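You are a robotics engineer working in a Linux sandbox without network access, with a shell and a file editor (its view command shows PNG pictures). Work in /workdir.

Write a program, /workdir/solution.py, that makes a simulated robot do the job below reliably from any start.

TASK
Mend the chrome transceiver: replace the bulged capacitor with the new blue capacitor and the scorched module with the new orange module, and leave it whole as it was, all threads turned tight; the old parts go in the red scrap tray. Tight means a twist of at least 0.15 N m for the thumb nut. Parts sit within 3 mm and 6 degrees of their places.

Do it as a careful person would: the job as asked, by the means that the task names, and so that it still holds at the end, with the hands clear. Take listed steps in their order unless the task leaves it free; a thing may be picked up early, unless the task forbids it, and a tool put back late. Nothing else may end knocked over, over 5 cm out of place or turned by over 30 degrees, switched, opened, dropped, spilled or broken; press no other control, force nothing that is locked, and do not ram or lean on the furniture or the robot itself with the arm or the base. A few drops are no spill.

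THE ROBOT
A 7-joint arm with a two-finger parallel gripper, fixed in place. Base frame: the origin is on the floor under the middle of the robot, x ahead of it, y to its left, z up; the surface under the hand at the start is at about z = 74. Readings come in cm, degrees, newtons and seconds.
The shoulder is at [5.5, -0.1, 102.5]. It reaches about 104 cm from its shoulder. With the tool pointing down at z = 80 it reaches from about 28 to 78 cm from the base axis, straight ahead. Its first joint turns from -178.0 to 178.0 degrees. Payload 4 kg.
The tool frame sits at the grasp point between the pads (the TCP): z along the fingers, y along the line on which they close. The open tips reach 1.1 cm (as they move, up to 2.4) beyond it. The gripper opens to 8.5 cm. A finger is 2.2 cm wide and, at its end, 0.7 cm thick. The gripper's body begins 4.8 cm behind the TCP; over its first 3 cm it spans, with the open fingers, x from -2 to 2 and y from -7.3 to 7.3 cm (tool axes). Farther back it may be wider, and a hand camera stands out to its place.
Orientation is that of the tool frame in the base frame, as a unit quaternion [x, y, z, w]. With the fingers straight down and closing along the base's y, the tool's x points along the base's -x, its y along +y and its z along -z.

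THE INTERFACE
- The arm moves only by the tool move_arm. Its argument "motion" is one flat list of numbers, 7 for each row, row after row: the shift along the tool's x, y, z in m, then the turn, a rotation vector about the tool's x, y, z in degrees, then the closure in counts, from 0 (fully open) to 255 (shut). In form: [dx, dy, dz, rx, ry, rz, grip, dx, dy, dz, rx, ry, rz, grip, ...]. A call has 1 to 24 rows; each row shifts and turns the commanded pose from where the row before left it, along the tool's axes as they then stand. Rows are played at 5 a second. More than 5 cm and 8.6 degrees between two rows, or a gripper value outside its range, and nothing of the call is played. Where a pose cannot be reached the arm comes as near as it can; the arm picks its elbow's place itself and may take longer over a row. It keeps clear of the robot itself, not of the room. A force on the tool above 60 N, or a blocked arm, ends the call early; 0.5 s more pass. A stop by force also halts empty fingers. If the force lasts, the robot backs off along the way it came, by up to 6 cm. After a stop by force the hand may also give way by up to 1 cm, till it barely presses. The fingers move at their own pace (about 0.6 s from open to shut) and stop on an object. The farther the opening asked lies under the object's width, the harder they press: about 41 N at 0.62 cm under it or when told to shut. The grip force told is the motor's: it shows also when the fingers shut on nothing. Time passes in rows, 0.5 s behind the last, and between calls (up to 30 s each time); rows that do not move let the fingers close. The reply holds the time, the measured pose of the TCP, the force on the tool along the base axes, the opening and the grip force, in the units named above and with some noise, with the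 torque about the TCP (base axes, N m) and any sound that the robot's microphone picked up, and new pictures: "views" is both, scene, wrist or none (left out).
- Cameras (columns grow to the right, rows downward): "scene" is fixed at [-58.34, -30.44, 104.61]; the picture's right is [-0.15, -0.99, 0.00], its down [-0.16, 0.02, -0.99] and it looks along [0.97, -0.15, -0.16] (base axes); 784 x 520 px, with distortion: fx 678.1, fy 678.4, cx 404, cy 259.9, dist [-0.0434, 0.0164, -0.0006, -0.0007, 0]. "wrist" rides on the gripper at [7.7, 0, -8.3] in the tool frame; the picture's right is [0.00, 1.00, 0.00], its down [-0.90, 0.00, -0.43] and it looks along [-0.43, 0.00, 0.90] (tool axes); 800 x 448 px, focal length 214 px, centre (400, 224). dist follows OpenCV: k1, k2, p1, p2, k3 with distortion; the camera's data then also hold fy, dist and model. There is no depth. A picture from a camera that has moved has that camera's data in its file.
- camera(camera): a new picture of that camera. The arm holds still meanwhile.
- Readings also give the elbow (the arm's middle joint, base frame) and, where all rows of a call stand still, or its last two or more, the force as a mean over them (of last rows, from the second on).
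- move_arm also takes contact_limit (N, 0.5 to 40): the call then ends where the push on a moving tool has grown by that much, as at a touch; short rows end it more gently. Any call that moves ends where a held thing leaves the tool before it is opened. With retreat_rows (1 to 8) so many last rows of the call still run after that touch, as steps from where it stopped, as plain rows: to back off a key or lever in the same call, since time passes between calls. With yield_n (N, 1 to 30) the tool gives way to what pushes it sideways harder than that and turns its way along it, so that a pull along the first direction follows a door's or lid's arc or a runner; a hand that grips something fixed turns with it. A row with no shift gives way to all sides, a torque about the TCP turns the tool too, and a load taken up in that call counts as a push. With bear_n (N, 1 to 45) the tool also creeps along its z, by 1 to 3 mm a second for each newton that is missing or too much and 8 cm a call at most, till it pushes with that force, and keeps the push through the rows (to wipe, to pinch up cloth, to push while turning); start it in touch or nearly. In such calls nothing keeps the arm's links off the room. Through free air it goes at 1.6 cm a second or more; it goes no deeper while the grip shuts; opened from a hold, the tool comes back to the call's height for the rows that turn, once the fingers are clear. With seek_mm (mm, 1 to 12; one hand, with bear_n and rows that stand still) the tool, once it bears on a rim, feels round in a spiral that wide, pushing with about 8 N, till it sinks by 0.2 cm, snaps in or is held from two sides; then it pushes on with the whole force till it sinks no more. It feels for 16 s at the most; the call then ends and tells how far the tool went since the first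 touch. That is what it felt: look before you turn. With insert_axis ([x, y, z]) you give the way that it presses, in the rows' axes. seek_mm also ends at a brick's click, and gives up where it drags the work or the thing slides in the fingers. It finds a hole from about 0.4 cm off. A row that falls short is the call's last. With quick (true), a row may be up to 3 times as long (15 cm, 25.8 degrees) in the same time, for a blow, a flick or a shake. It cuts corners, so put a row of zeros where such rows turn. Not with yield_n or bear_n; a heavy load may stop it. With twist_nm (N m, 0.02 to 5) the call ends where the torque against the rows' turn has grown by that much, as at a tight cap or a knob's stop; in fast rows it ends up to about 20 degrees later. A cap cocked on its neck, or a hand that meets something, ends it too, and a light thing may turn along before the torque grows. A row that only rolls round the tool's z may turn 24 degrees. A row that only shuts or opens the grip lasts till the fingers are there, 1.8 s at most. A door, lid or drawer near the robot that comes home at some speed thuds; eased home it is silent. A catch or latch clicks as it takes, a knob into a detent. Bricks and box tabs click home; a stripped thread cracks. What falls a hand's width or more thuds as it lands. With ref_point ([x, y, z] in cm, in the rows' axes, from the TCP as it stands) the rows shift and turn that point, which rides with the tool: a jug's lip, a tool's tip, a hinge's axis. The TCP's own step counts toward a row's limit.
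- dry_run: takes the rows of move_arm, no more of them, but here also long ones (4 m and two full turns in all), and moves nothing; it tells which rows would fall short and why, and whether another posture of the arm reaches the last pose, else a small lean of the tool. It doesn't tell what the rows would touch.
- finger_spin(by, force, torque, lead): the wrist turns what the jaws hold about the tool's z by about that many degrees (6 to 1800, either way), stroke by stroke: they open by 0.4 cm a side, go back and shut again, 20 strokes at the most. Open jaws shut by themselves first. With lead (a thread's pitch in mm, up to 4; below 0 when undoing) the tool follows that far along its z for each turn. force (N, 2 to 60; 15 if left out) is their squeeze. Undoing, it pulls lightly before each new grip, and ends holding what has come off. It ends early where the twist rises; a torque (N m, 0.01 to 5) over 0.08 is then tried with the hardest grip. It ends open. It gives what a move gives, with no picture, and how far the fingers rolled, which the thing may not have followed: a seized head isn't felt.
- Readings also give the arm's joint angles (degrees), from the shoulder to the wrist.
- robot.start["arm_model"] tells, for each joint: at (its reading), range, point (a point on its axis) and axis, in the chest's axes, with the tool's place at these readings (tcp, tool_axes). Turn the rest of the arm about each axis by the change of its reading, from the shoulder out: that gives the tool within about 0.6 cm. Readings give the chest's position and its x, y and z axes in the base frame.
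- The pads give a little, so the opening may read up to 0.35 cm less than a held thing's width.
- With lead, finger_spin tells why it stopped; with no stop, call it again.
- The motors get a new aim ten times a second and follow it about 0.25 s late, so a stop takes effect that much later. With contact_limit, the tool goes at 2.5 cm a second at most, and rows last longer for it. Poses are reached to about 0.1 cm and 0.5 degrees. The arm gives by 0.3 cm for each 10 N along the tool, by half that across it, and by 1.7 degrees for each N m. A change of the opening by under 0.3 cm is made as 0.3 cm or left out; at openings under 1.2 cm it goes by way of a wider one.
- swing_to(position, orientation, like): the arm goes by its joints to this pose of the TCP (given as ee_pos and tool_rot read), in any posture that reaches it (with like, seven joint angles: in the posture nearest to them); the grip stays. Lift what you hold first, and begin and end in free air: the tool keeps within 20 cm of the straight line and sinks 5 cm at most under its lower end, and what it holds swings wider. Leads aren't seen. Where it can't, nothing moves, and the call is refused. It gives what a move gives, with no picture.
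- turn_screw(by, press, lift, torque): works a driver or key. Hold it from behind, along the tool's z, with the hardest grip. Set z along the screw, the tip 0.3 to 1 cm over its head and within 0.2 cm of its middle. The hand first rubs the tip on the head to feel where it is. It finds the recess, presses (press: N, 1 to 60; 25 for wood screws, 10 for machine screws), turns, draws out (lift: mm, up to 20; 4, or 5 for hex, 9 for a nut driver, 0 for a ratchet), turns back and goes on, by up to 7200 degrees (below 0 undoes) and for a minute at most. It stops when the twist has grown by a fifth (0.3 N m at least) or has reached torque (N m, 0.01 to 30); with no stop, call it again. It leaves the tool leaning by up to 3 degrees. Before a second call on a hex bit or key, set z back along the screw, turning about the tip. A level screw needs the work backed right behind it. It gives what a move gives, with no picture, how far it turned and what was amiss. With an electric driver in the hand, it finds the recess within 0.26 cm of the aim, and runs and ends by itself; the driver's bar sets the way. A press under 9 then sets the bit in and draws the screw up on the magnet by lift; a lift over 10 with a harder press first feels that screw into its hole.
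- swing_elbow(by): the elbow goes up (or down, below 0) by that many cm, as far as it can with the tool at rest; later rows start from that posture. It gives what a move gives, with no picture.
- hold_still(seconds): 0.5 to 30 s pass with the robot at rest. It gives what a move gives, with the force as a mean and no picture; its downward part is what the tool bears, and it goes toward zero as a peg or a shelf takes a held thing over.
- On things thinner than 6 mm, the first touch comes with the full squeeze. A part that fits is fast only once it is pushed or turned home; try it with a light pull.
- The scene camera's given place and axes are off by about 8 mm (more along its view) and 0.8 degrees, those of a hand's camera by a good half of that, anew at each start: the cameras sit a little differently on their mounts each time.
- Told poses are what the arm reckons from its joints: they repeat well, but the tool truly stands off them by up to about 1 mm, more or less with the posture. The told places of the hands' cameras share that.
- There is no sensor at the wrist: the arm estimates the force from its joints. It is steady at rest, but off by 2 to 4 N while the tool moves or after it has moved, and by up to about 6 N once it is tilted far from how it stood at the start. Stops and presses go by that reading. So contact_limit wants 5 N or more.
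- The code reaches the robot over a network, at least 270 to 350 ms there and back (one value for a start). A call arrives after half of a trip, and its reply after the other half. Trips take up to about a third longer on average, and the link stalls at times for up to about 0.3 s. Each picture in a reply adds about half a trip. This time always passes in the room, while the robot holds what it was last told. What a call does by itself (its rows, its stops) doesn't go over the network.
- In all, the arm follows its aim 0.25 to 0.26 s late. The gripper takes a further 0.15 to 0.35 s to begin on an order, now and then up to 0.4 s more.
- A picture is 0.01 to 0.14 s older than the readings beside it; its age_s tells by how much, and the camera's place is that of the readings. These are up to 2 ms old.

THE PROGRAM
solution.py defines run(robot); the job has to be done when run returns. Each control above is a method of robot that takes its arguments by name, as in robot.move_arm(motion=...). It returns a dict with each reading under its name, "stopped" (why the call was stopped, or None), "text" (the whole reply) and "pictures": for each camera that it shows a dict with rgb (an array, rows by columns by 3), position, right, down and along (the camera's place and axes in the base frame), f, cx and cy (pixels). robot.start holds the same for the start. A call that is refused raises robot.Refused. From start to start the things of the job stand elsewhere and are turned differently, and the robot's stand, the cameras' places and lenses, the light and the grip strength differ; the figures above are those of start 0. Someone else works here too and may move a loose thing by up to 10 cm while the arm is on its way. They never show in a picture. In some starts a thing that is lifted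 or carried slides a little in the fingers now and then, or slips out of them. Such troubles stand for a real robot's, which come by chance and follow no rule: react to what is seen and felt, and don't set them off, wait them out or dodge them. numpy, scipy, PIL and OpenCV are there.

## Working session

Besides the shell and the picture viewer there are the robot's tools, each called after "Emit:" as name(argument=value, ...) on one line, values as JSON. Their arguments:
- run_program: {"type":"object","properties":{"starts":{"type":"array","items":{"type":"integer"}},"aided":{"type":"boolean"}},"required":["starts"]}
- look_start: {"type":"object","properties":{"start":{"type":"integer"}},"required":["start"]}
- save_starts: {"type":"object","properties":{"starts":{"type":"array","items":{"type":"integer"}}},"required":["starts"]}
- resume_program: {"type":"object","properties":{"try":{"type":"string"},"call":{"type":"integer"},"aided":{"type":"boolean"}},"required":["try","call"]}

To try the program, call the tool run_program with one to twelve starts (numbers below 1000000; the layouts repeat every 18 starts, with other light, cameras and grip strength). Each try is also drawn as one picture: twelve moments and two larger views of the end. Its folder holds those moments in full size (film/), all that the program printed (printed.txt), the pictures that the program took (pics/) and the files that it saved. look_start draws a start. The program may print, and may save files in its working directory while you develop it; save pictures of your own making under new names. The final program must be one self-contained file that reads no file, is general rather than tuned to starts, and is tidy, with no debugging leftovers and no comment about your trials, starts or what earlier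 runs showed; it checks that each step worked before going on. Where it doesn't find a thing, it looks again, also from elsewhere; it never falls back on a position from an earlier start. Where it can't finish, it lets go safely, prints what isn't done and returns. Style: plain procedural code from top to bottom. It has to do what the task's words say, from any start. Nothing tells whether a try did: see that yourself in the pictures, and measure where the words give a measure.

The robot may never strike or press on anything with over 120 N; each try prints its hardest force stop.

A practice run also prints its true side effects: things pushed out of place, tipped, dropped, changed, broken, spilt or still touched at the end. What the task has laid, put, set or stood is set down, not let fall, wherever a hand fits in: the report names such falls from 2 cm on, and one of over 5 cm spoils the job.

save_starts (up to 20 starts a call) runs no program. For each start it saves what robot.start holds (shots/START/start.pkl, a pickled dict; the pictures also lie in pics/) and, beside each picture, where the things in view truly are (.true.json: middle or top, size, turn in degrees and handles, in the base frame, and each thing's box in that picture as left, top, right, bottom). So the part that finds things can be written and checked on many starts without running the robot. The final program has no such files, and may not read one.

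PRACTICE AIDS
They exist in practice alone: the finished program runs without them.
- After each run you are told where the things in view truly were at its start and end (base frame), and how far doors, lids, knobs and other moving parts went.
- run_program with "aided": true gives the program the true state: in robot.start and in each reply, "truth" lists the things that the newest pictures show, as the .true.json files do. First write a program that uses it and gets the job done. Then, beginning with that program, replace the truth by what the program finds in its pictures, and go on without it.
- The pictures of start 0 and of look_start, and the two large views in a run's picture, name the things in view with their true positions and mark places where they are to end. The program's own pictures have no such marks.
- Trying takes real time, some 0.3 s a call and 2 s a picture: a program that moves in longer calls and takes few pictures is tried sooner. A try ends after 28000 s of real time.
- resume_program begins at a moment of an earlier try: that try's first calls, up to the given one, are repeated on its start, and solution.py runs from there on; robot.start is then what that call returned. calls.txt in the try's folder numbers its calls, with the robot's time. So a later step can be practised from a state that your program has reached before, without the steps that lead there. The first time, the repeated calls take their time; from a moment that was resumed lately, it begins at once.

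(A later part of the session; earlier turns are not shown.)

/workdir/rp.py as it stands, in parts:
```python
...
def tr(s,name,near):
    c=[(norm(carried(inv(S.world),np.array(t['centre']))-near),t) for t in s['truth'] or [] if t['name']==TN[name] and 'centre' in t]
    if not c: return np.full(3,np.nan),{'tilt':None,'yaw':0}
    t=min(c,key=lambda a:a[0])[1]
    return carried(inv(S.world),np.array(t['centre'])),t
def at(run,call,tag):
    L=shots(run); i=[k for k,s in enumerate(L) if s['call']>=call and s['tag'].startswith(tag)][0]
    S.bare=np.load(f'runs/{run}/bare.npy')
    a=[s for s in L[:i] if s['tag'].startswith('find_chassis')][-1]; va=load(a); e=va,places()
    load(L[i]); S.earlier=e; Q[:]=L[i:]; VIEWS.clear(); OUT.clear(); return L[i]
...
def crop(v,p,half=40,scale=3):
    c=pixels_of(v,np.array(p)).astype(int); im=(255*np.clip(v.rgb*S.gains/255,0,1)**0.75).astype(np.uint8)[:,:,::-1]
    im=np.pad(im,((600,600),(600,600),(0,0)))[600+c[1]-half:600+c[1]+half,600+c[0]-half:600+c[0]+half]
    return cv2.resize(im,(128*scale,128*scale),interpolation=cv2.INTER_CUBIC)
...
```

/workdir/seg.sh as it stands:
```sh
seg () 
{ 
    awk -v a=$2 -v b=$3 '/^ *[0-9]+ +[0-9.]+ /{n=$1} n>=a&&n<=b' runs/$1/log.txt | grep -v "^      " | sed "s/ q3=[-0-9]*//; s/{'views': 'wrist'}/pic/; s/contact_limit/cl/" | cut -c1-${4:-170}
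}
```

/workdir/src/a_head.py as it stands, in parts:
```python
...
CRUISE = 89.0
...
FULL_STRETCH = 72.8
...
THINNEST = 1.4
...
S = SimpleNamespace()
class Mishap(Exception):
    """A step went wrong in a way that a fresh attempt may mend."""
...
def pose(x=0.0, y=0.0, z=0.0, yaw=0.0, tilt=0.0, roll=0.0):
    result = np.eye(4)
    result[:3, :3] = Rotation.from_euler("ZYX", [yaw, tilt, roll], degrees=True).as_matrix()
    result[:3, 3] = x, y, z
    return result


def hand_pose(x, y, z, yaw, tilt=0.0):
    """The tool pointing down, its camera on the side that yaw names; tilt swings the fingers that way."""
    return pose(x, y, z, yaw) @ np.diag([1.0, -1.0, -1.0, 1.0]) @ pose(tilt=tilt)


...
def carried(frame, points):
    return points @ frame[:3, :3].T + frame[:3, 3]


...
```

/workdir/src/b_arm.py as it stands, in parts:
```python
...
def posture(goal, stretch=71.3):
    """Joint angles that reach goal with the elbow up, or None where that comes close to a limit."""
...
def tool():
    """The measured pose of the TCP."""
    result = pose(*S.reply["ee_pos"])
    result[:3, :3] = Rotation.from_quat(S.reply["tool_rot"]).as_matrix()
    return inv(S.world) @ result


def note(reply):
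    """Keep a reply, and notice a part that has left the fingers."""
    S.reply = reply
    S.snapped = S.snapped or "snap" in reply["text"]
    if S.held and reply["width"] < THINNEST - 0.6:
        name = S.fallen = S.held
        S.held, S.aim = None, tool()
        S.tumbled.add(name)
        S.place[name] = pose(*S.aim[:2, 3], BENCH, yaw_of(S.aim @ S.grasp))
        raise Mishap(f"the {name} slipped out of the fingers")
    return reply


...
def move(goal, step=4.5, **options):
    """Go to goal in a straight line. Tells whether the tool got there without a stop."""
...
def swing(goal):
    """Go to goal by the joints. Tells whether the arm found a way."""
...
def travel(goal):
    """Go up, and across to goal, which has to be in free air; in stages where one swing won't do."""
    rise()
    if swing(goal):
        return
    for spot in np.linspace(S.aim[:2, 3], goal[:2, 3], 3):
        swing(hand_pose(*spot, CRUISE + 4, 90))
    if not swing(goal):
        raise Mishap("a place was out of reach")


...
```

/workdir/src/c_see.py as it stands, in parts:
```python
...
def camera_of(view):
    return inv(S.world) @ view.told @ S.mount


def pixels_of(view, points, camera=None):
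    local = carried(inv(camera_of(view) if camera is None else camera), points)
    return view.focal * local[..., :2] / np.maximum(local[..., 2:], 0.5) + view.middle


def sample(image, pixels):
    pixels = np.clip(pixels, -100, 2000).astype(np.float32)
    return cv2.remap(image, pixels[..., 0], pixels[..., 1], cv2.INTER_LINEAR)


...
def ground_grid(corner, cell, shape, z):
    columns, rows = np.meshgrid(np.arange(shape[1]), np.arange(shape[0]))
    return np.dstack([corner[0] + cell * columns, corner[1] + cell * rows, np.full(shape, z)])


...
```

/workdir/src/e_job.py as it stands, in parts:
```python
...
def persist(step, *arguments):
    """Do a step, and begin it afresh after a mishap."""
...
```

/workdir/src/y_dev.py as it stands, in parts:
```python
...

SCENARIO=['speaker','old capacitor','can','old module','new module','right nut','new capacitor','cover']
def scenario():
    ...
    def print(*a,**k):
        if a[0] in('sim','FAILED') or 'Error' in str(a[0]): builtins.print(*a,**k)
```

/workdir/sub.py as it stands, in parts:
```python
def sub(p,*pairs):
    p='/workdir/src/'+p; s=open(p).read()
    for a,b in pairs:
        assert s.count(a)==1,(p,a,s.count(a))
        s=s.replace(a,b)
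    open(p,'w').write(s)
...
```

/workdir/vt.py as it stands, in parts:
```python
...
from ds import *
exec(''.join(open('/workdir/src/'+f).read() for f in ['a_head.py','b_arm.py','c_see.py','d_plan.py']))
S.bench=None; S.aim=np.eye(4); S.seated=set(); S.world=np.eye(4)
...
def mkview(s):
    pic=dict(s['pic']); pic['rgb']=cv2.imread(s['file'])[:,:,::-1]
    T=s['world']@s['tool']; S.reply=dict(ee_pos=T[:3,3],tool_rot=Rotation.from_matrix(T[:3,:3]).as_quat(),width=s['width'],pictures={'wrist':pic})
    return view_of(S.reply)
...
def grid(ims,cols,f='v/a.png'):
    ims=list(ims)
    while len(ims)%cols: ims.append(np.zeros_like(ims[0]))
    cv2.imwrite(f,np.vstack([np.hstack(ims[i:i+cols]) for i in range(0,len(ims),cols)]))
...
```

```bash
cd /workdir && for r in 028_start1 028_start10 028_start3 028_start4; do echo == $r; awk '/^ *[0-9]+ +[0-9.]+ /{n=$1} /^   chassis/{ if ($8>0.4) print n, $0} /DROP|RESULT/{print n,$0}' runs/$r/log.txt | cut -c1-110 | head -40; done
```

```text
== 028_start1
203 !! DROP speaker test share 0.38 -9.63 -8.68 89.00 yaw -0.4
264 !! RESULT speaker FAILED there is no free place for the speaker
278 !! DROP old capacitor test share 0.54 8.18 1.08 89.00 yaw -0.1
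432 !! RESULT old capacitor FAILED a step failed again and again: discard old capacitor
532 !! RESULT can FAILED a step failed again and again: fetch can
632 !! RESULT old module FAILED a step failed again and again: take_out old module
732 !! RESULT new module FAILED a step failed again and again: fetch new module
832 !! RESULT right nut FAILED a step failed again and again: fetch right nut
932 !! RESULT new capacitor FAILED a step failed again and again: fetch new capacitor
1032 !! RESULT cover FAILED a step failed again and again: fetch cover
== 028_start10
204 !! DROP speaker test share 1.00 -4.08 1.18 84.94 yaw -90.0
241 !! RESULT speaker ok
251 !! DROP old capacitor test share 0.03 -3.28 1.29 89.00 yaw 0.1
419 !! RESULT old capacitor FAILED a step failed again and again: discard old capacitor
421    chassis -0.62 -0.93 74.00 yaw -1.8 moved 1.09 err 0.17 -0.07 0.00 dyaw -0.2 tilt 0/0
450 !! DROP can test share 0.28 -20.50 -9.32 89.00 yaw -0.1
1858 !! RESULT can FAILED a step failed again and again: fetch can
1876 !! DROP old module test share 0.00 3.41 0.16 81.12 yaw -1.7
1902 !! RESULT old module ok
1915 !! DROP new module test share 0.33 12.25 -2.64 89.00 yaw -134.8
1997 !! RESULT new module ok
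2010 !! DROP right nut test share 0.91 8.40 -2.42 89.00 yaw -160.4
2064 !! RESULT right nut ok
2122 !! DROP new capacitor test share 0.55 -12.90 -5.58 89.00 yaw -31.3
2179 !! RESULT new capacitor ok
2185    chassis 4.46 -6.74 74.00 yaw 1.1 moved 7.71 err 0.23 -0.04 -1.10 dyaw 0.7 tilt 8/0
2197 !! DROP cover test share 1.00 4.45 -6.77 88.37 yaw 0.9
2240 !! RESULT cover ok
== 028_start3
205 !! DROP speaker test share 0.46 -9.02 -7.68 89.00 yaw 0.2
241 !! RESULT speaker ok
251 !! DROP old capacitor test share 0.19 0.75 1.79 89.00 yaw 0.0
408 !! RESULT old capacitor FAILED a step failed again and again: discard old capacitor
422 !! DROP can test share 1.00 4.03 1.02 89.00 yaw 179.8
463 !! RESULT can ok
473 !! DROP old module test share 0.86 18.93 3.99 89.00 yaw 0.8
544 !! RESULT old module ok
710 !! RESULT new module FAILED a step failed again and again: fetch new module
724 !! DROP right nut test share 1.00 8.83 -0.07 87.97 yaw -89.2
905 !! RESULT right nut FAILED a step failed again and again: fetch right nut
918 !! DROP new capacitor test share 0.11 6.82 -12.37 89.00 yaw -89.5
1020 !! RESULT new capacitor ok
1033 !! DROP cover test share 0.48 -15.64 -0.03 89.00 yaw -90.1
1071 !! RESULT cover ok
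== 028_start4
207 !! DROP speaker test share 1.00 -4.12 1.16 85.58 yaw -90.0
244 !! RESULT speaker ok
254 !! DROP old capacitor test share 0.13 -0.89 1.58 89.00 yaw 0.1
412 !! RESULT old capacitor FAILED a step failed again and again: discard old capacitor
414    chassis 0.03 -0.53 74.00 yaw -0.0 moved 0.48 err 0.22 -0.10 0.00 dyaw -0.1 tilt 0/0
425 !! DROP can test share 0.95 3.83 -0.02 89.00 yaw 0.2
466 !! RESULT can ok
477 !! DROP old module test share 0.00 4.00 0.67 80.91 yaw -0.0
503 !! RESULT old module ok
517 !! DROP new module test share 1.00 4.03 0.62 80.46 yaw -0.0
576 !! RESULT new module ok
589 !! DROP right nut test share 0.25 12.71 -12.08 89.00 yaw -148.8
653 !! RESULT right nut ok
666 !! DROP new capacitor test share 0.36 3.86 -8.71 89.00 yaw -85.7
801 !! RESULT new capacitor FAILED a step failed again and again: fetch new capacitor
804    chassis 0.09 -1.17 74.00 yaw 0.6 moved 0.62 err 0.21 -0.11 0.00 dyaw 0.6 tilt 0/0
815 !! DROP cover test share 0.31 -17.79 -2.36 89.00 yaw 0.3
857 !! RESULT cover FAILED a step failed again and again: fetch cover
```

```bash
cd /workdir && . seg.sh; seg 028_start1 276 335 150 | grep -v "^>>"
```

```text
 276 1088.0 move_  -4.11   1.18  79.99 y 180 l  0 w1.80 F[-1  0  1]  
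 277 1089.3 move_  -4.11   1.18  89.08 y 180 l  0 w1.80 F[-1 -1  1]  
 278 1090.9 swing   8.24   1.08  88.94 y 180 l  9 w1.80 F[-1 -1  1]  
!! DROP old capacitor test share 0.54 8.18 1.08 89.00 yaw -0.1
 279 1092.9 move_   8.20   1.08  88.95 y 180 l  9 w3.84 F[-1 -1  1]   heard: thud
 280 1095.3 move_   8.20   1.08  88.95 y 180 l  9 w0.00 F[-1 -1  1]  
 281 1100.7 swing   0.03  -6.84  92.95 y  90 l  6 w0.00 F[-1  0  0]  
 282 1101.8 move_   0.03  -6.83  92.94 y  90 l  6 w0.00 F[-1  0  1] pic 
   locate-in old capacitor 8.59 6.14 75.00 yaw 2.9 err -0.49 -0.05 0.45 dyaw 4.9 tilt 90/0
 283 1109.0 move_   0.03  -6.83  92.94 y  90 l  6 w4.85 F[-1  0  1]  
 284 1110.8 swing   8.66   5.57  88.97 y  93 l 15 w4.85 F[-1  0  1]  
 285 1111.7 move_   8.63   5.52  86.24 y  93 l 15 w4.85 F[-1 -1  2]  
 286 1116.5 move_   8.66   5.59  78.19 y  93 l 15 w4.85 F[-1 -1  1] {'cl': 6} 
 287 1118.5 move_   9.48   5.64  78.49 y  91 l 15 w2.04 F[-1  0  1]  STOP
 288 1120.0 move_   9.50   5.62  78.49 y  91 l 15 w2.01 F[-1  1  0] {'cl': 7} STOP
 289 1121.2 move_   9.49   5.61  78.48 y  91 l 15 w2.01 F[-1 -1  6] {'cl': 7} 
 290 1123.0 move_   9.50   5.60  78.48 y  91 l 15 w3.04 F[-1  0  1]  
 291 1124.5 move_   9.41   5.63  88.81 y  92 l 15 w3.04 F[-1 -1  1]  
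!! seize the old capacitor is caught
!! recover the old capacitor is caught
 292 1126.4 swing  -0.00  -6.83  92.90 y  90 l  6 w3.04 F[0 0 1]  
 293 1127.5 move_   0.03  -6.81  92.88 y  90 l  6 w3.04 F[0 0 1] pic 
   locate-in old capacitor 8.99 6.44 75.00 yaw -9.1 err -0.23 -0.03 0.45 dyaw -10.1 tilt 90/0
 294 1136.6 move_   0.03  -6.80  92.88 y  90 l  6 w4.85 F[0 0 1]  
 295 1140.6 swing   9.00   6.45  88.98 y 141 l  0 w4.85 F[-1  0  2]  
 296 1141.5 move_   8.95   6.50  86.03 y 141 l  0 w4.85 F[0 0 1]  
 297 1146.3 move_   9.01   6.42  77.98 y 141 l  0 w4.85 F[-1 -1  1] {'cl': 6} 
 298 1147.7 move_   9.26   6.69  78.11 y 141 l  0 w3.84 F[3 4 0]  
 299 1149.3 move_   9.59   6.66  78.44 y 141 l  1 w3.25 F[ 1 -1  0] {'cl': 7} STOP
 300 1151.0 move_   9.60   6.66  78.45 y 141 l  1 w3.25 F[ 1 -1  1] {'cl': 7} STOP
 301 1152.3 move_   9.50   6.69  78.47 y 141 l  0 w4.85 F[-1 -1  0]  
 302 1154.5 move_   9.56   6.66  88.87 y 141 l  0 w4.85 F[-1  0  1]  
!! seize the old capacitor is caught
!! recover the old capacitor is caught
 303 1158.6 swing   0.07  -6.82  92.90 y  90 l  6 w4.85 F[-1  0  0]  
 304 1160.5 move_   0.08  -6.83  92.98 y  90 l  6 w4.85 F[0 0 1] pic 
   locate-in old capacitor 9.09 6.24 75.00 yaw 2.9 err -0.34 -0.02 0.45 dyaw 2.9 tilt 90/0
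 305 1179.3 move_   0.08  -6.83  92.98 y  90 l  6 w4.85 F[0 0 1]  
 306 1183.1 swing   9.46   5.72  88.97 y 123 l 15 w4.85 F[-1 -1  0]  
 307 1184.1 move_   9.48   5.72  86.26 y 123 l 15 w4.85 F[-1  0  2]  
 308 1188.9 move_   9.41   5.77  78.15 y 123 l 15 w4.85 F[-2  0  1] {'cl': 6} 
 309 1194.7 move_   9.94   6.05  78.38 y 122 l 15 w3.08 F[5 4 1]  
 310 1196.9 move_   9.99   5.94  78.51 y 122 l 15 w3.04 F[ 1  2 -5] {'cl': 7} STOP
 311 1198.1 move_  10.01   5.95  78.41 y 121 l 15 w3.04 F[ 1  2 -1] {'cl': 7} 
 312 1199.9 move_   9.99   5.94  78.42 y 121 l 15 w4.17 F[-1 -1  0]  
 313 1201.2 move_   9.82   5.90  89.15 y 122 l 15 w4.17 F[ 0 -1 -1]  
!! seize the old capacitor is caught
!! recover the old capacitor is caught
 314 1205.0 swing   0.03  -6.87  92.98 y  90 l  6 w4.17 F[0 0 1]  
 315 1206.2 move_   0.03  -6.87  92.95 y  90 l  6 w4.17 F[0 0 1] pic 
   locate-in old capacitor 8.94 5.24 75.90 yaw 68.9 err -0.08 0.46 -0.00 dyaw -20.1 tilt 90/90
 316 1209.0 swing   4.12  -0.78  89.01 y  90 l  6 w4.17 F[-2  0  2]  
 317 1210.2 move_   4.12  -0.78  89.00 y  90 l  6 w4.17 F[-2 -1  1] pic 
 318 1212.3 swing   4.12  -6.55  89.09 y  90 l  6 w4.17 F[-2 -1  1]  
 319 1213.5 move_   4.11  -6.55  88.99 y  90 l  6 w4.17 F[-1 -1  0] pic 
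 320 1216.5 swing  20.34 -14.16  88.99 y  90 l  6 w4.17 F[-2 -1  1]  
 321 1217.7 move_  20.34 -14.09  89.00 y  90 l  6 w4.17 F[-1  0  1] pic 
 322 1219.6 swing  10.27 -14.11  89.06 y  90 l  6 w4.17 F[-2 -1  1]  
 323 1220.8 move_  10.30 -14.09  89.04 y  90 l  6 w4.17 F[-1 -1  1] pic 
 324 1224.0 swing  22.00  -8.78 100.99 y  90 l  6 w4.17 F[-1  0  0]  
 325 1225.1 move_  22.00  -8.79 100.99 y  90 l  6 w4.17 F[-1  0  0] pic 
 326 1229.8 swing  -6.09  -0.80  88.93 y  90 l  6 w4.17 F[0 0 0]  
 327 1231.0 move_  -6.09  -0.80  89.02 y  90 l  6 w4.17 F[-1 -2  1] pic 
 328 1233.5 swing   0.04 -12.85 100.91 y  90 l  6 w4.17 F[ 0 -1  0]  
 329 1234.7 move_   0.04 -12.82 100.93 y  90 l  6 w4.17 F[-1 -1  0] pic 
 330 1239.5 swing -25.59 -19.46  88.95 y  90 l  6 w4.17 F[-1  0  0]  
 331 1240.7 move_ -25.57 -19.43  89.00 y  90 l  6 w4.17 F[-1  0  0] pic 
 332 1242.8 swing -15.20 -19.51  89.03 y  90 l  6 w4.17 F[-1 -2  1]  
 333 1244.0 move_ -15.21 -19.50  89.03 y  90 l  6 w4.17 F[-1 -2  1] pic 
 334 1247.2 swing -22.02  -8.78 101.00 y  90 l  6 w4.17 F[0 0 1]  
 335 1248.4 move_ -22.03  -8.77 100.99 y  90 l  6 w4.17 F[0 0 1] pic 
```

```bash
cd /workdir && cp -r src src_029 && python - <<'E'
from sub import *
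sub('b_arm.py',('''    for spot in np.linspace(S.aim[:2, 3], goal[:2, 3], 3):
        swing(hand_pose(*spot, CRUISE + 4, 90))
    if not swing(goal):
        raise Mishap("a place was out of reach")
''','''    if posture(goal, FULL_STRETCH) is None:
        raise Mishap("a place was out of reach")
    stages = [hand_pose(*spot, CRUISE + 4, 90) for spot in np.linspace(S.aim[:2, 3], goal[:2, 3], 3)]
    for stage in (*stages, goal):
        if posture(stage, FULL_STRETCH) is not None and not swing(stage):
            move(stage)
'''),
('''    if S.held and reply["width"] < THINNEST - 0.6:
''','''    if S.held and (reply["width"] < THINNEST - 0.6 or "left the tool" in reply["text"]):
'''))
E
cat > b0.py <<'E'
def body():
    S.aim=tool(); S.grip=255
    persist(stand_up,'new capacitor')
E
sed -i "s/^SCENARIO=\[/SCENARIO=None and [/" src/y_dev.py
python exp.py 028_start12 56 b0.py; grep -h "left the tool" runs/0*/log.txt | cut -c1-120 | head -20
```

```text
 307 1153.7 swing   4.79   0.62  88.97 y 173 l  0 w0.00 F[ 1  0 -1] q3=0  STOP heard: thud stopped: the held thing left 
 287 1139.4 swing   7.03  -2.43  89.11 y 138 l  0 w0.00 F[1 1 0] q3=0  STOP stopped: the held thing left the tool; the c
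 227  967.0 swing  -0.06   1.10  89.02 y 160 l  1 w0.00 F[-1  0  1] q3=1  STOP heard: thud stopped: the held thing left 
 324 1147.7 swing -15.39 -11.41  89.91 y  91 l  8 w0.00 F[-1  3  1] q3=-3  STOP stopped: the held thing left the tool; t
 244  984.0 swing -24.72 -12.44  89.21 y 175 l 27 w2.81 F[0 0 0] q3=-12  STOP heard: thud stopped: the held thing left t
 419 1489.0 swing  -0.14  -6.32  93.79 y  87 l  5 w0.00 F[-1 -2  0] q3=3  STOP heard: thud, thud stopped: the held thing
```

Emit:
resume_program(try="028_start12", call=56, aided=true)

```text
start 12: the program ran to its end; ended at 177 s after 14 calls; force stops 0; side effects: none; picture: runs/030_start12/film.png
truly, at the start (base frame, cm): chrome cover middle [43.0, -50.1, 81.0], turned -135.0 degrees; blue capacitor middle [55.8, -39.5, 74.9], turned -115.0 degrees; orange module middle [21.4, -50.4, 75.2], turned 123.0 degrees; thumb nut middle [49.2, -43.9, 81.4], turned -135.0 degrees; thumb nut middle [36.8, -56.3, 81.4], turned -135.0 degrees; red scrap tray top [31.0, -65.1, 74.4], turned 26.0 degrees; short bubble sheet middle [14.0, -75.5, 74.2], its own corners [[10.5, -62.1, 74.2], [0.6, -72.0, 74.2], [17.5, -89.0, 74.2], [27.4, -79.1, 74.2]], 100% lying open; red scrap tray middle [31.0, -65.1, 75.1], turned 26.0 degrees
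truly, at the end (base frame, cm): chrome cover middle [43.0, -50.1, 81.0], turned -135.0 degrees; blue capacitor middle [55.6, -41.5, 75.2], turned 113.0 degrees; orange module middle [21.4, -50.4, 75.2], turned 123.0 degrees; thumb nut middle [49.2, -43.9, 81.4], turned -135.0 degrees; thumb nut middle [36.8, -56.3, 81.4], turned -135.0 degrees; red scrap tray top [31.0, -65.1, 74.4], turned 26.0 degrees; transceiver chassis middle [42.5, -49.6, 77.7], turned -135.0 degrees; red scrap tray middle [31.0, -65.1, 75.1], turned 26.0 degrees; transceiver leaflet middle [54.8, -76.1, 87.3], turned -133.0 degrees
sim 176.9 real 23 cpu 2
```

```bash
cd /workdir && cat rp.py vt.py ds.py t20.py
```

```text
# replay recorded shots through the current vision code
from vt import *
import vt,re,sys
exec(open('/workdir/src/e_job.py').read())
Q=[]; VIEWS=[]
def nxt(*a,**k):
    s=Q.pop(0); keep=S.place; v=mkview(s); VIEWS.append(v); return v
vt.look=nxt; vt.snap=nxt; vt.travel=lambda g:None
OUT=[]
_settle=settle
def settle2(views,name,kind,frame):
    r=_settle(views,name,kind,frame); OUT.append('%s/t%.0f %.2f'%(kind[:10],tip_of(frame),r[1])); return r
vt.settle=settle2
_cot=colour_on_top
def cot(v,n,F):
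    r=_cot(v,n,F); OUT.append('col t%.0f %.2f'%(tip_of(F),r)); return r
vt.colour_on_top=cot
def tr(s,name,near):
    c=[(norm(carried(inv(S.world),np.array(t['centre']))-near),t) for t in s['truth'] or [] if t['name']==TN[name] and 'centre' in t]
    if not c: return np.full(3,np.nan),{'tilt':None,'yaw':0}
    t=min(c,key=lambda a:a[0])[1]
    return carried(inv(S.world),np.array(t['centre'])),t
def at(run,call,tag):
    L=shots(run); i=[k for k,s in enumerate(L) if s['call']>=call and s['tag'].startswith(tag)][0]
    S.bare=np.load(f'runs/{run}/bare.npy')
    a=[s for s in L[:i] if s['tag'].startswith('find_chassis')][-1]; va=load(a); e=va,places()
    load(L[i]); S.earlier=e; Q[:]=L[i:]; VIEWS.clear(); OUT.clear(); return L[i]
def report(s,name,F):
    if F is None: print('   none',OUT); return
    c,t=tr(s,name,middle_of(name,F)); print('   true',c,'err',middle_of(name,F)-c,'tilt',t['tilt'],round(tip_of(F)),'z',F[:3,2],OUT)
def try_grasp(name,F,grasps,rooms=(1.2,.6)):
    S.missed=[]; t0=time.process_time()
    try: g,o=best_grasp(name,F,grasps,rooms); print('   grasp',show(g.goal),'lean %.0f w %.1f o %.1f cost %.2f %.0fs'%(lean_of(g.goal),g.width,o,g.cost,time.process_time()-t0)); return g
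    except Mishap as e: print('  ',e)
def meas(run,call,name,radius=12):
    s=at(run,call,'measure'); print(run,s['call'],name)
    near=middle_of(name,S.place[name]) if name in S.place else camera_of(mkview(s))[:3,3]
    c,t=tr(s,name,near)
    F=measure(name,c[:2],radius); report(s,name,F)
    if F is not None: try_grasp(name,F,[*useful_grasps(name,F),*plain_grasps(name,F)])
    return F
def chg(run,call,name):
    s=at(run,call,'find_change'); print(run,s['call'],name,'change')
    F=find_change(name); report(s,name,F)
    if F is not None: try_grasp(name,F,plain_grasps(name,F),(3,2,1.2,.6))
    return F
def crop(v,p,half=40,scale=3):
    c=pixels_of(v,np.array(p)).astype(int); im=(255*np.clip(v.rgb*S.gains/255,0,1)**0.75).astype(np.uint8)[:,:,::-1]
    im=np.pad(im,((600,600),(600,600),(0,0)))[600+c[1]-half:600+c[1]+half,600+c[0]-half:600+c[0]+half]
    return cv2.resize(im,(128*scale,128*scale),interpolation=cv2.INTER_CUBIC)
def tags(run,a,b): print(run,' '.join('%d:%s'%(s['call'],s['tag'][:7]) for s in shots(run) if a<=s['call']<=b))
# offline vision test support
import json,time,pickle
from ds import *
exec(''.join(open('/workdir/src/'+f).read() for f in ['a_head.py','b_arm.py','c_see.py','d_plan.py']))
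S.bench=None; S.aim=np.eye(4); S.seated=set(); S.world=np.eye(4)
np.set_printoptions(suppress=True,precision=2,linewidth=200)
TN={'right nut':'thumb nut','left nut':'thumb nut','cover':'chrome cover','speaker':'loudspeaker','can':'screening can','old capacitor':'bulged capacitor','new capacitor':'blue capacitor','old module':'scorched module','new module':'orange module','tray':'red scrap tray','chassis':'transceiver chassis'}
def mkview(s):
    pic=dict(s['pic']); pic['rgb']=cv2.imread(s['file'])[:,:,::-1]
    T=s['world']@s['tool']; S.reply=dict(ee_pos=T[:3,3],tool_rot=Rotation.from_matrix(T[:3,:3]).as_quat(),width=s['width'],pictures={'wrist':pic})
    return view_of(S.reply)
def truth_of(truth,name,near=None):
    c=[]
    for t in truth or []:
        if t['name']==TN[name] and 'centre' in t:
            F=pose(*t['centre'],t['yaw']+(90 if name=='speaker' else 0))@pose(z=-t['size'][2]/2)
            if name=='chassis': F=F@pose(0,0.71)
            F=inv(S.world)@F
            if near is not None and abs(wrapped(yaw_of(F)-yaw_of(near)))>90: F=F@pose(yaw=180)
            c.append((0 if near is None else norm(F[:3,3]-near[:3,3]),F,t))
    return min(c,key=lambda a:a[0])[1:] if c else (None,None)
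def show(F): return '%.2f %.2f %.2f yaw %.2f'%(*F[:3,3],yaw_of(F))
def err(F,G): return '%5.2f %5.2f %5.2f y%5.2f'%(*(F-G)[:3,3],(yaw_of(F)-yaw_of(G)+90)%180-90)
def draw(view,name,frame,half=None,scale=3,pieces=None,tone='own',reach=2,boxes=()):
    t,p=LOOKS['nut' if name in NUTS else name]; p=pieces or p
    pts,nr=outline_of(view,p,frame); px=pixels_of(view,carried(frame,pts))
    m=clear_of(view,boxes); _,ed,_,_=edges_of(view,p,t if tone=='own' else tone,frame,reach,m)
    c=((px.min(0)+px.max(0))/2).astype(int); h=half or int((px.max(0)-px.min(0)).max()/2+12)
    im=(255*(view.rgb/255)**0.7*(0.75+0.25*m[...,None])).astype(np.uint8)[:,:,::-1]
    im=np.pad(im,((600,600),(600,600),(0,0)))[600+c[1]-h:600+c[1]+h,600+c[0]-h:600+c[0]+h]
    k=scale*64/h; im=cv2.resize(im,(scale*128,scale*128),interpolation=cv2.INTER_CUBIC)
    for q,col in ((px,(0,255,255)),(ed,(0,0,255))):
        for u in q: cv2.circle(im,tuple(np.round((u-c+h+0.5)*k-0.5).astype(int)),1,col,-1)
    return im
def grid(ims,cols,f='v/a.png'):
    ims=list(ims)
    while len(ims)%cols: ims.append(np.zeros_like(ims[0]))
    cv2.imwrite(f,np.vstack([np.hstack(ims[i:i+cols]) for i in range(0,len(ims),cols)]))
def calib(L,verbose=True):
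    S.world=L[0]['world']; S.mount=np.eye(4); S.gains=np.ones(3,np.float32)
    V=[mkview(s) for s in L if s['tag'] in('high','calib','survey')]
    balance_colours(V[0]); t0=time.process_time()
    sc,F=search(V[0],'cover',pose(1,1,78.8),8,range(-12,13,3))
    F,q=fit_outline(V,'cover',F,(12,8,4,2,2),calibrate=True)
    if verbose: print(L[0]['run'],'gains',S.gains,'score %.2f q %.2f'%(sc,q),show(F),'mount',S.mount[:3,3],Rotation.from_matrix(S.mount[:3,:3]).as_rotvec(degrees=True),'%.1fs'%(time.process_time()-t0))
    return V,F
exec(open('/workdir/src/c_find.py').read())
def load(s):
    for k,x in s['state'].items(): setattr(S,k,x)
    S.world=s['world']; return mkview(s)
def tonepic(v,tone,box,scale=3):
    x0,y0,x1,y1=box
    a=(255*np.clip(v.rgb*S.gains/255,0,1)**0.8).astype(np.uint8)[y0:y1,x0:x1,::-1]; t=np.repeat((255*tone_of(v,tone))[y0:y1,x0:x1,None],3,2).astype(np.uint8)
    return [cv2.resize(i,None,fx=scale,fy=scale,interpolation=cv2.INTER_CUBIC) for i in (a,t)]
def lean_of(frame): return np.degrees(np.arccos(np.clip(abs(frame[2, 2]), 0, 1)))
def tip_of(frame): return np.degrees(np.arccos(np.clip(frame[2, 2], -1, 1)))
def wrapped(angle): return (angle + 180) % 360 - 180
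import pickle,glob,os,cv2,numpy as np
def shots(run):
    L=pickle.load(open(f'runs/{run}/shots.pkl','rb'))
    F=sorted(glob.glob(f'runs/{run}/pics/*_wrist.png'),key=lambda f:int(os.path.basename(f).split('_')[0]))
    F=F[len(F)-len(L):]
    for s,f in zip(L,F): s['file']=f; s['run']=run
    return L
from rp import *
ims=[]
for run in sys.argv[1:]:
    L=shots(run); seen=set()
    for s in L:
        name=s['state']['fallen']
        if not s['tag'].startswith('find_change'): continue
        S.world=s['world']; c,t=tr(s,name,s['state']['place'][name][:3,3])
        key=(name,*np.round(c))
        if key in seen or not c[2]>70: continue
        seen.add(key); at(run,s['call'],'find_change'); t0=time.process_time()
        F=find_change(name)
        if F is None: print(run,s['call'],name,c,'NONE'); continue
        e=middle_of(name,F)-c; S.missed=[]
        try: g,o=best_grasp(name,F,plain_grasps(name,F),(3,2,1.2,.6)); gs='lean %.0f o %.1f c %.2f'%(lean_of(g.goal),o,g.cost)
        except Mishap: gs='NO ROOM'
        print(run[-7:],s['call'],name,np.round(c,1),'err',np.round(e,1),'t',t['tilt'],round(tip_of(F)),gs,'<<<' if norm(e[:2])>0.6 or abs(e[2])>0.8 else '')
```

```bash
cd /workdir && cat > t21.py <<'E'
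from rp import *
ims=[]
for run,call,name in [('028_start1',282,'old capacitor'),('028_start3',252,'old capacitor'),('028_start4',255,'old capacitor'),('028_start10',252,'old capacitor'),('028_start4',667,'new capacitor'),('028_start3',600,'new module')]:
    s=at(run,call,'find_change'); v=mkview(s); c,t=tr(s,name,np.array([0,0,76]))
    print(run,s['call'],name,c,t['tilt'],t['yaw'],s['state']['fallen'])
    ims.append(crop(v,[0,0,76],half=120,scale=4))
grid(ims,3)
E
python t21.py
```

```text
028_start1 282 old capacitor [ 9.08  6.19 75.9 ] 90 -137.0 old capacitor
028_start3 255 old capacitor [-8.47  2.14 75.9 ] 90 137.0 old capacitor
028_start4 258 old capacitor [-0.69  5.15 75.9 ] 90 -162.0 old capacitor
028_start10 255 old capacitor [ 8.9  5.7 75.9] 90 60.0 old capacitor
028_start4 670 new capacitor [ 1.29  6.15 75.9 ] 90 -14.0 new capacitor
028_start3 729 new module [20.94  4.52 75.6 ] 0 -105.0 right nut
```

View /workdir/v/a.png

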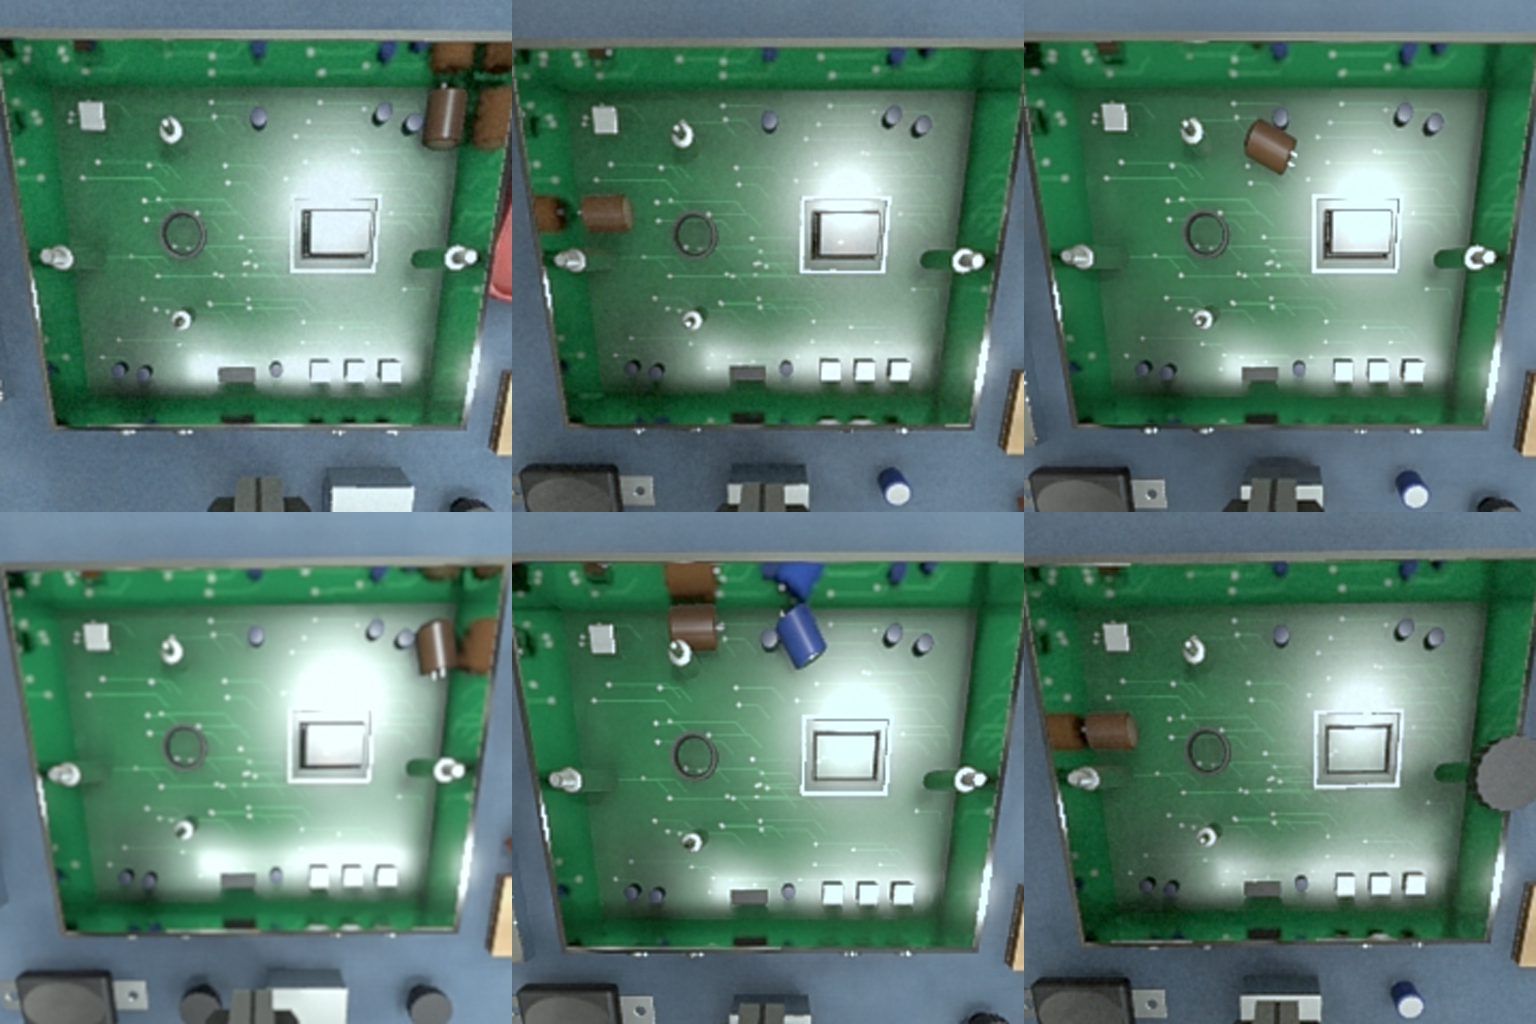

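```bash
cd /workdir && cat > t22.py <<'E'
from rp import *
# components on the board: triangulate from rectified chassis view
s=at('028_start3',729,'find_change'); v=mkview(s)
ims=[]
for z in (75.0,76.0,76.5):
    g=ground_grid(np.array([-11,-8.5]),0.025,(680,880),z); g=carried(S.chassis@pose(z=-74),g)
    im=sample((255*np.clip(v.rgb*S.gains/255,0,1)**0.75).astype(np.float32),pixels_of(v,g)).astype(np.uint8)[::-1,:,::-1].copy()
    for x in range(-10,11,2): cv2.line(im,(int((x+11)/0.025),0),(int((x+11)/0.025),680),(0,0,255),1); cv2.putText(im,str(x),(int((x+11)/0.025),340),0,0.5,(0,0,0),1)
    for y in range(-8,9,2): cv2.line(im,(0,680-int((y+8.5)/0.025)),(880,680-int((y+8.5)/0.025)),(0,0,255),1); cv2.putText(im,str(y),(440,680-int((y+8.5)/0.025)),0,0.5,(0,0,0),1)
    ims.append(im)
grid(ims[:2],2)
print(camera_of(v)[:3,3])
E
python t22.py
```

```text
[  0.14   0.09 101.71]
```

View /workdir/v/a.png

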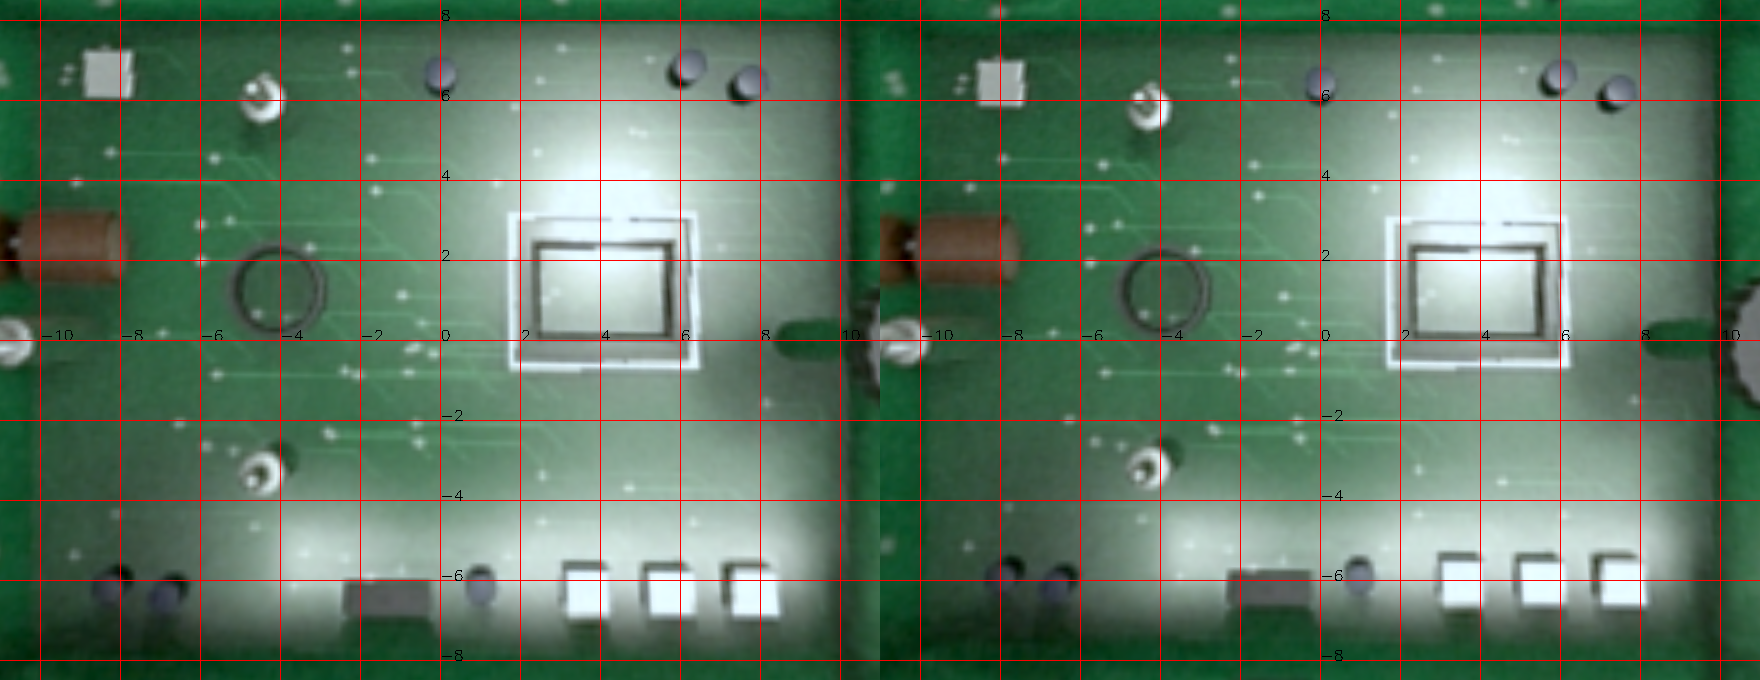

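```bash
cd /workdir && (time python t20.py 028_start1 028_start3 028_start4 028_start10 028_start2 028_start7 028_start9 028_start11 028_start13) > v/t20_old.txt 2>&1; grep -c . v/t20_old.txt; awk '{c[$3" "$4]++} END{for(k in c)print k,c[k]}' v/t20_old.txt | head -30; grep -E "capacitor" v/t20_old.txt | cut -c1-130; tail -3 v/t20_old.txt
```

```text
76
can [-0.1 1
speaker [-4. 1
new capacitor 12
speaker [ 2
old module 6
new module 7
  4
old capacitor 19
speaker [-24.6 1
speaker [-6.3 1
right nut 11
speaker [-4.1 2
speaker [-4.3 1
speaker [-8.9 1
speaker [-3.9 1
can [-20.8 1
can [ 6
_start1 282 old capacitor [ 9.1  6.2 75.9] err [-0.5 -0.   0.4] t 90 0 lean 15 o 4.8 c 1.00 
_start1 315 old capacitor [ 9.5  6.  75.9] err [-0.1  0.5 -0. ] t 90 90 lean 0 o 6.1 c 1.55 
_start1 421 old capacitor [ 2.1 -9.6 75.9] err [ 4.   2.4 -0. ] t 90 90 lean 0 o 4.7 c 1.28 <<<
_start3 255 old capacitor [-8.5  2.1 75.9] err [ 0.2 -0.   0.4] t 90 0 lean 0 o 4.8 c 0.90 
_start3 266 old capacitor [-8.9  1.9 75.9] err [ 0.1 -0.   0.4] t 90 0 lean 0 o 4.8 c 0.90 
_start3 922 new capacitor [  4.8 -11.7  74.9] err [-0.2  0.7  0.3] t 90 0 lean 0 o 4.8 c 1.19 <<<
_start4 258 old capacitor [-0.7  5.2 75.9] err [ 0.2 -0.1  0.4] t 90 0 lean 15 o 2.4 c 1.00 
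_start4 269 old capacitor [-1.3  5.6 75.9] err [ 0.2 -0.2  0.4] t 90 0 lean 0 o 4.8 c 0.90 
_start4 287 old capacitor [-3.1  6.7 75.9] err [ 0.2 -0.3  0.4] t 90 0 lean 15 o 4.8 c 1.00 
_start4 333 old capacitor [-3.4  6.2 75.9] err [ 0.2  0.5 -0. ] t 90 90 lean 15 o 4.8 c 1.65 
_start4 392 old capacitor [-3.6  6.4 75.9] err [0.4 0.2 0.4] t 90 0 lean 15 o 4.8 c 1.00 
_start4 670 new capacitor [ 1.3  6.1 75.9] err [ 0.2 -0.4 -0. ] t 90 90 lean 0 o 5.8 c 1.75 
_start4 681 new capacitor [ 1.6  5.9 75.9] err [ 0.2 -0.3 -0. ] t 90 90 lean 15 o 5.4 c 1.96 
_start4 730 new capacitor [ 1.2  5.4 75.9] err [ -2.2 -12.2   0.3] t 90 0 lean 15 o 4.8 c 1.36 <<<
start10 255 old capacitor [ 8.9  5.7 75.9] err [-0.1 -0.1  0.4] t 90 0 lean 15 o 4.8 c 1.00 
start10 327 old capacitor [ 8.4  6.3 75.9] err [ 0.6  0.  -0. ] t 90 90 lean 15 o 6.1 c 1.65 
start10 397 old capacitor [ 8.3  4.6 75.9] err [ 0.1  0.1 -0. ] t 90 90 lean 0 o 4.8 c 1.08 
start10 410 old capacitor [ 8.7  4.6 75.9] err [ 0.3 -0.1 -0. ] t 90 90 lean 0 o 5.7 c 1.48 
028_start10 2126 new capacitor [-12.38  -5.04  75.2 ] NONE
_start2 282 old capacitor [ 2.2 -5.  75.9] err [0.  0.1 0.4] t 90 0 lean 15 o 4.8 c 1.00 
_start2 583 new capacitor [-7.8 -4.5 75.9] err [ 0.1  0.2 -0. ] t 90 90 lean 0 o 3.0 c 1.29 
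_start2 648 new capacitor [-7.4 -3.4 75.9] err [ 0.1 -0.  -0. ] t 90 90 lean 0 o 4.8 c 1.18 
_start7 255 old capacitor [19.9  0.6 75.3] err [-0.2 -0.1  0. ] t 90 0 lean 0 o 4.8 c 1.18 
_start7 987 new capacitor [-1.3 -0.3 76.2] err [-0.  -0.1 -0. ] t 0 0 lean 0 o 4.8 c 0.98 
_start9 257 old capacitor [-3.9  1.3 76.5] err [-0.1 -0.1 -0.2] t 0 0 lean 0 o 4.8 c 0.90 
_start9 548 new capacitor [-3.7  1.3 76.3] err [ 0.1 -0.1 -0.1] t 31 180 lean 0 o 4.8 c 1.08 
start11 284 old capacitor [ 3.1  5.2 75.9] err [-0.2 -0.3  0.4] t 90 0 lean 15 o 4.8 c 1.00 
start11 603 new capacitor [ 2.9 -4.6 75.9] err [ 0.2 -0.1 -0. ] t 90 90 lean 0 o 5.4 c 1.38 
start11 616 new capacitor [ 3.3 -3.8 75.9] err [ 0. -0. -0.] t 90 90 lean 0 o 5.4 c 1.38 
start13 253 old capacitor [-3.2  3.6 75.9] err [0.  0.2 0.4] t 90 0 lean 0 o 4.8 c 1.00 
028_start13 756 new capacitor [11.87 -1.37 75.2 ] NONE
real	5m47.596s
user	5m46.086s
sys	0m2.191s
```

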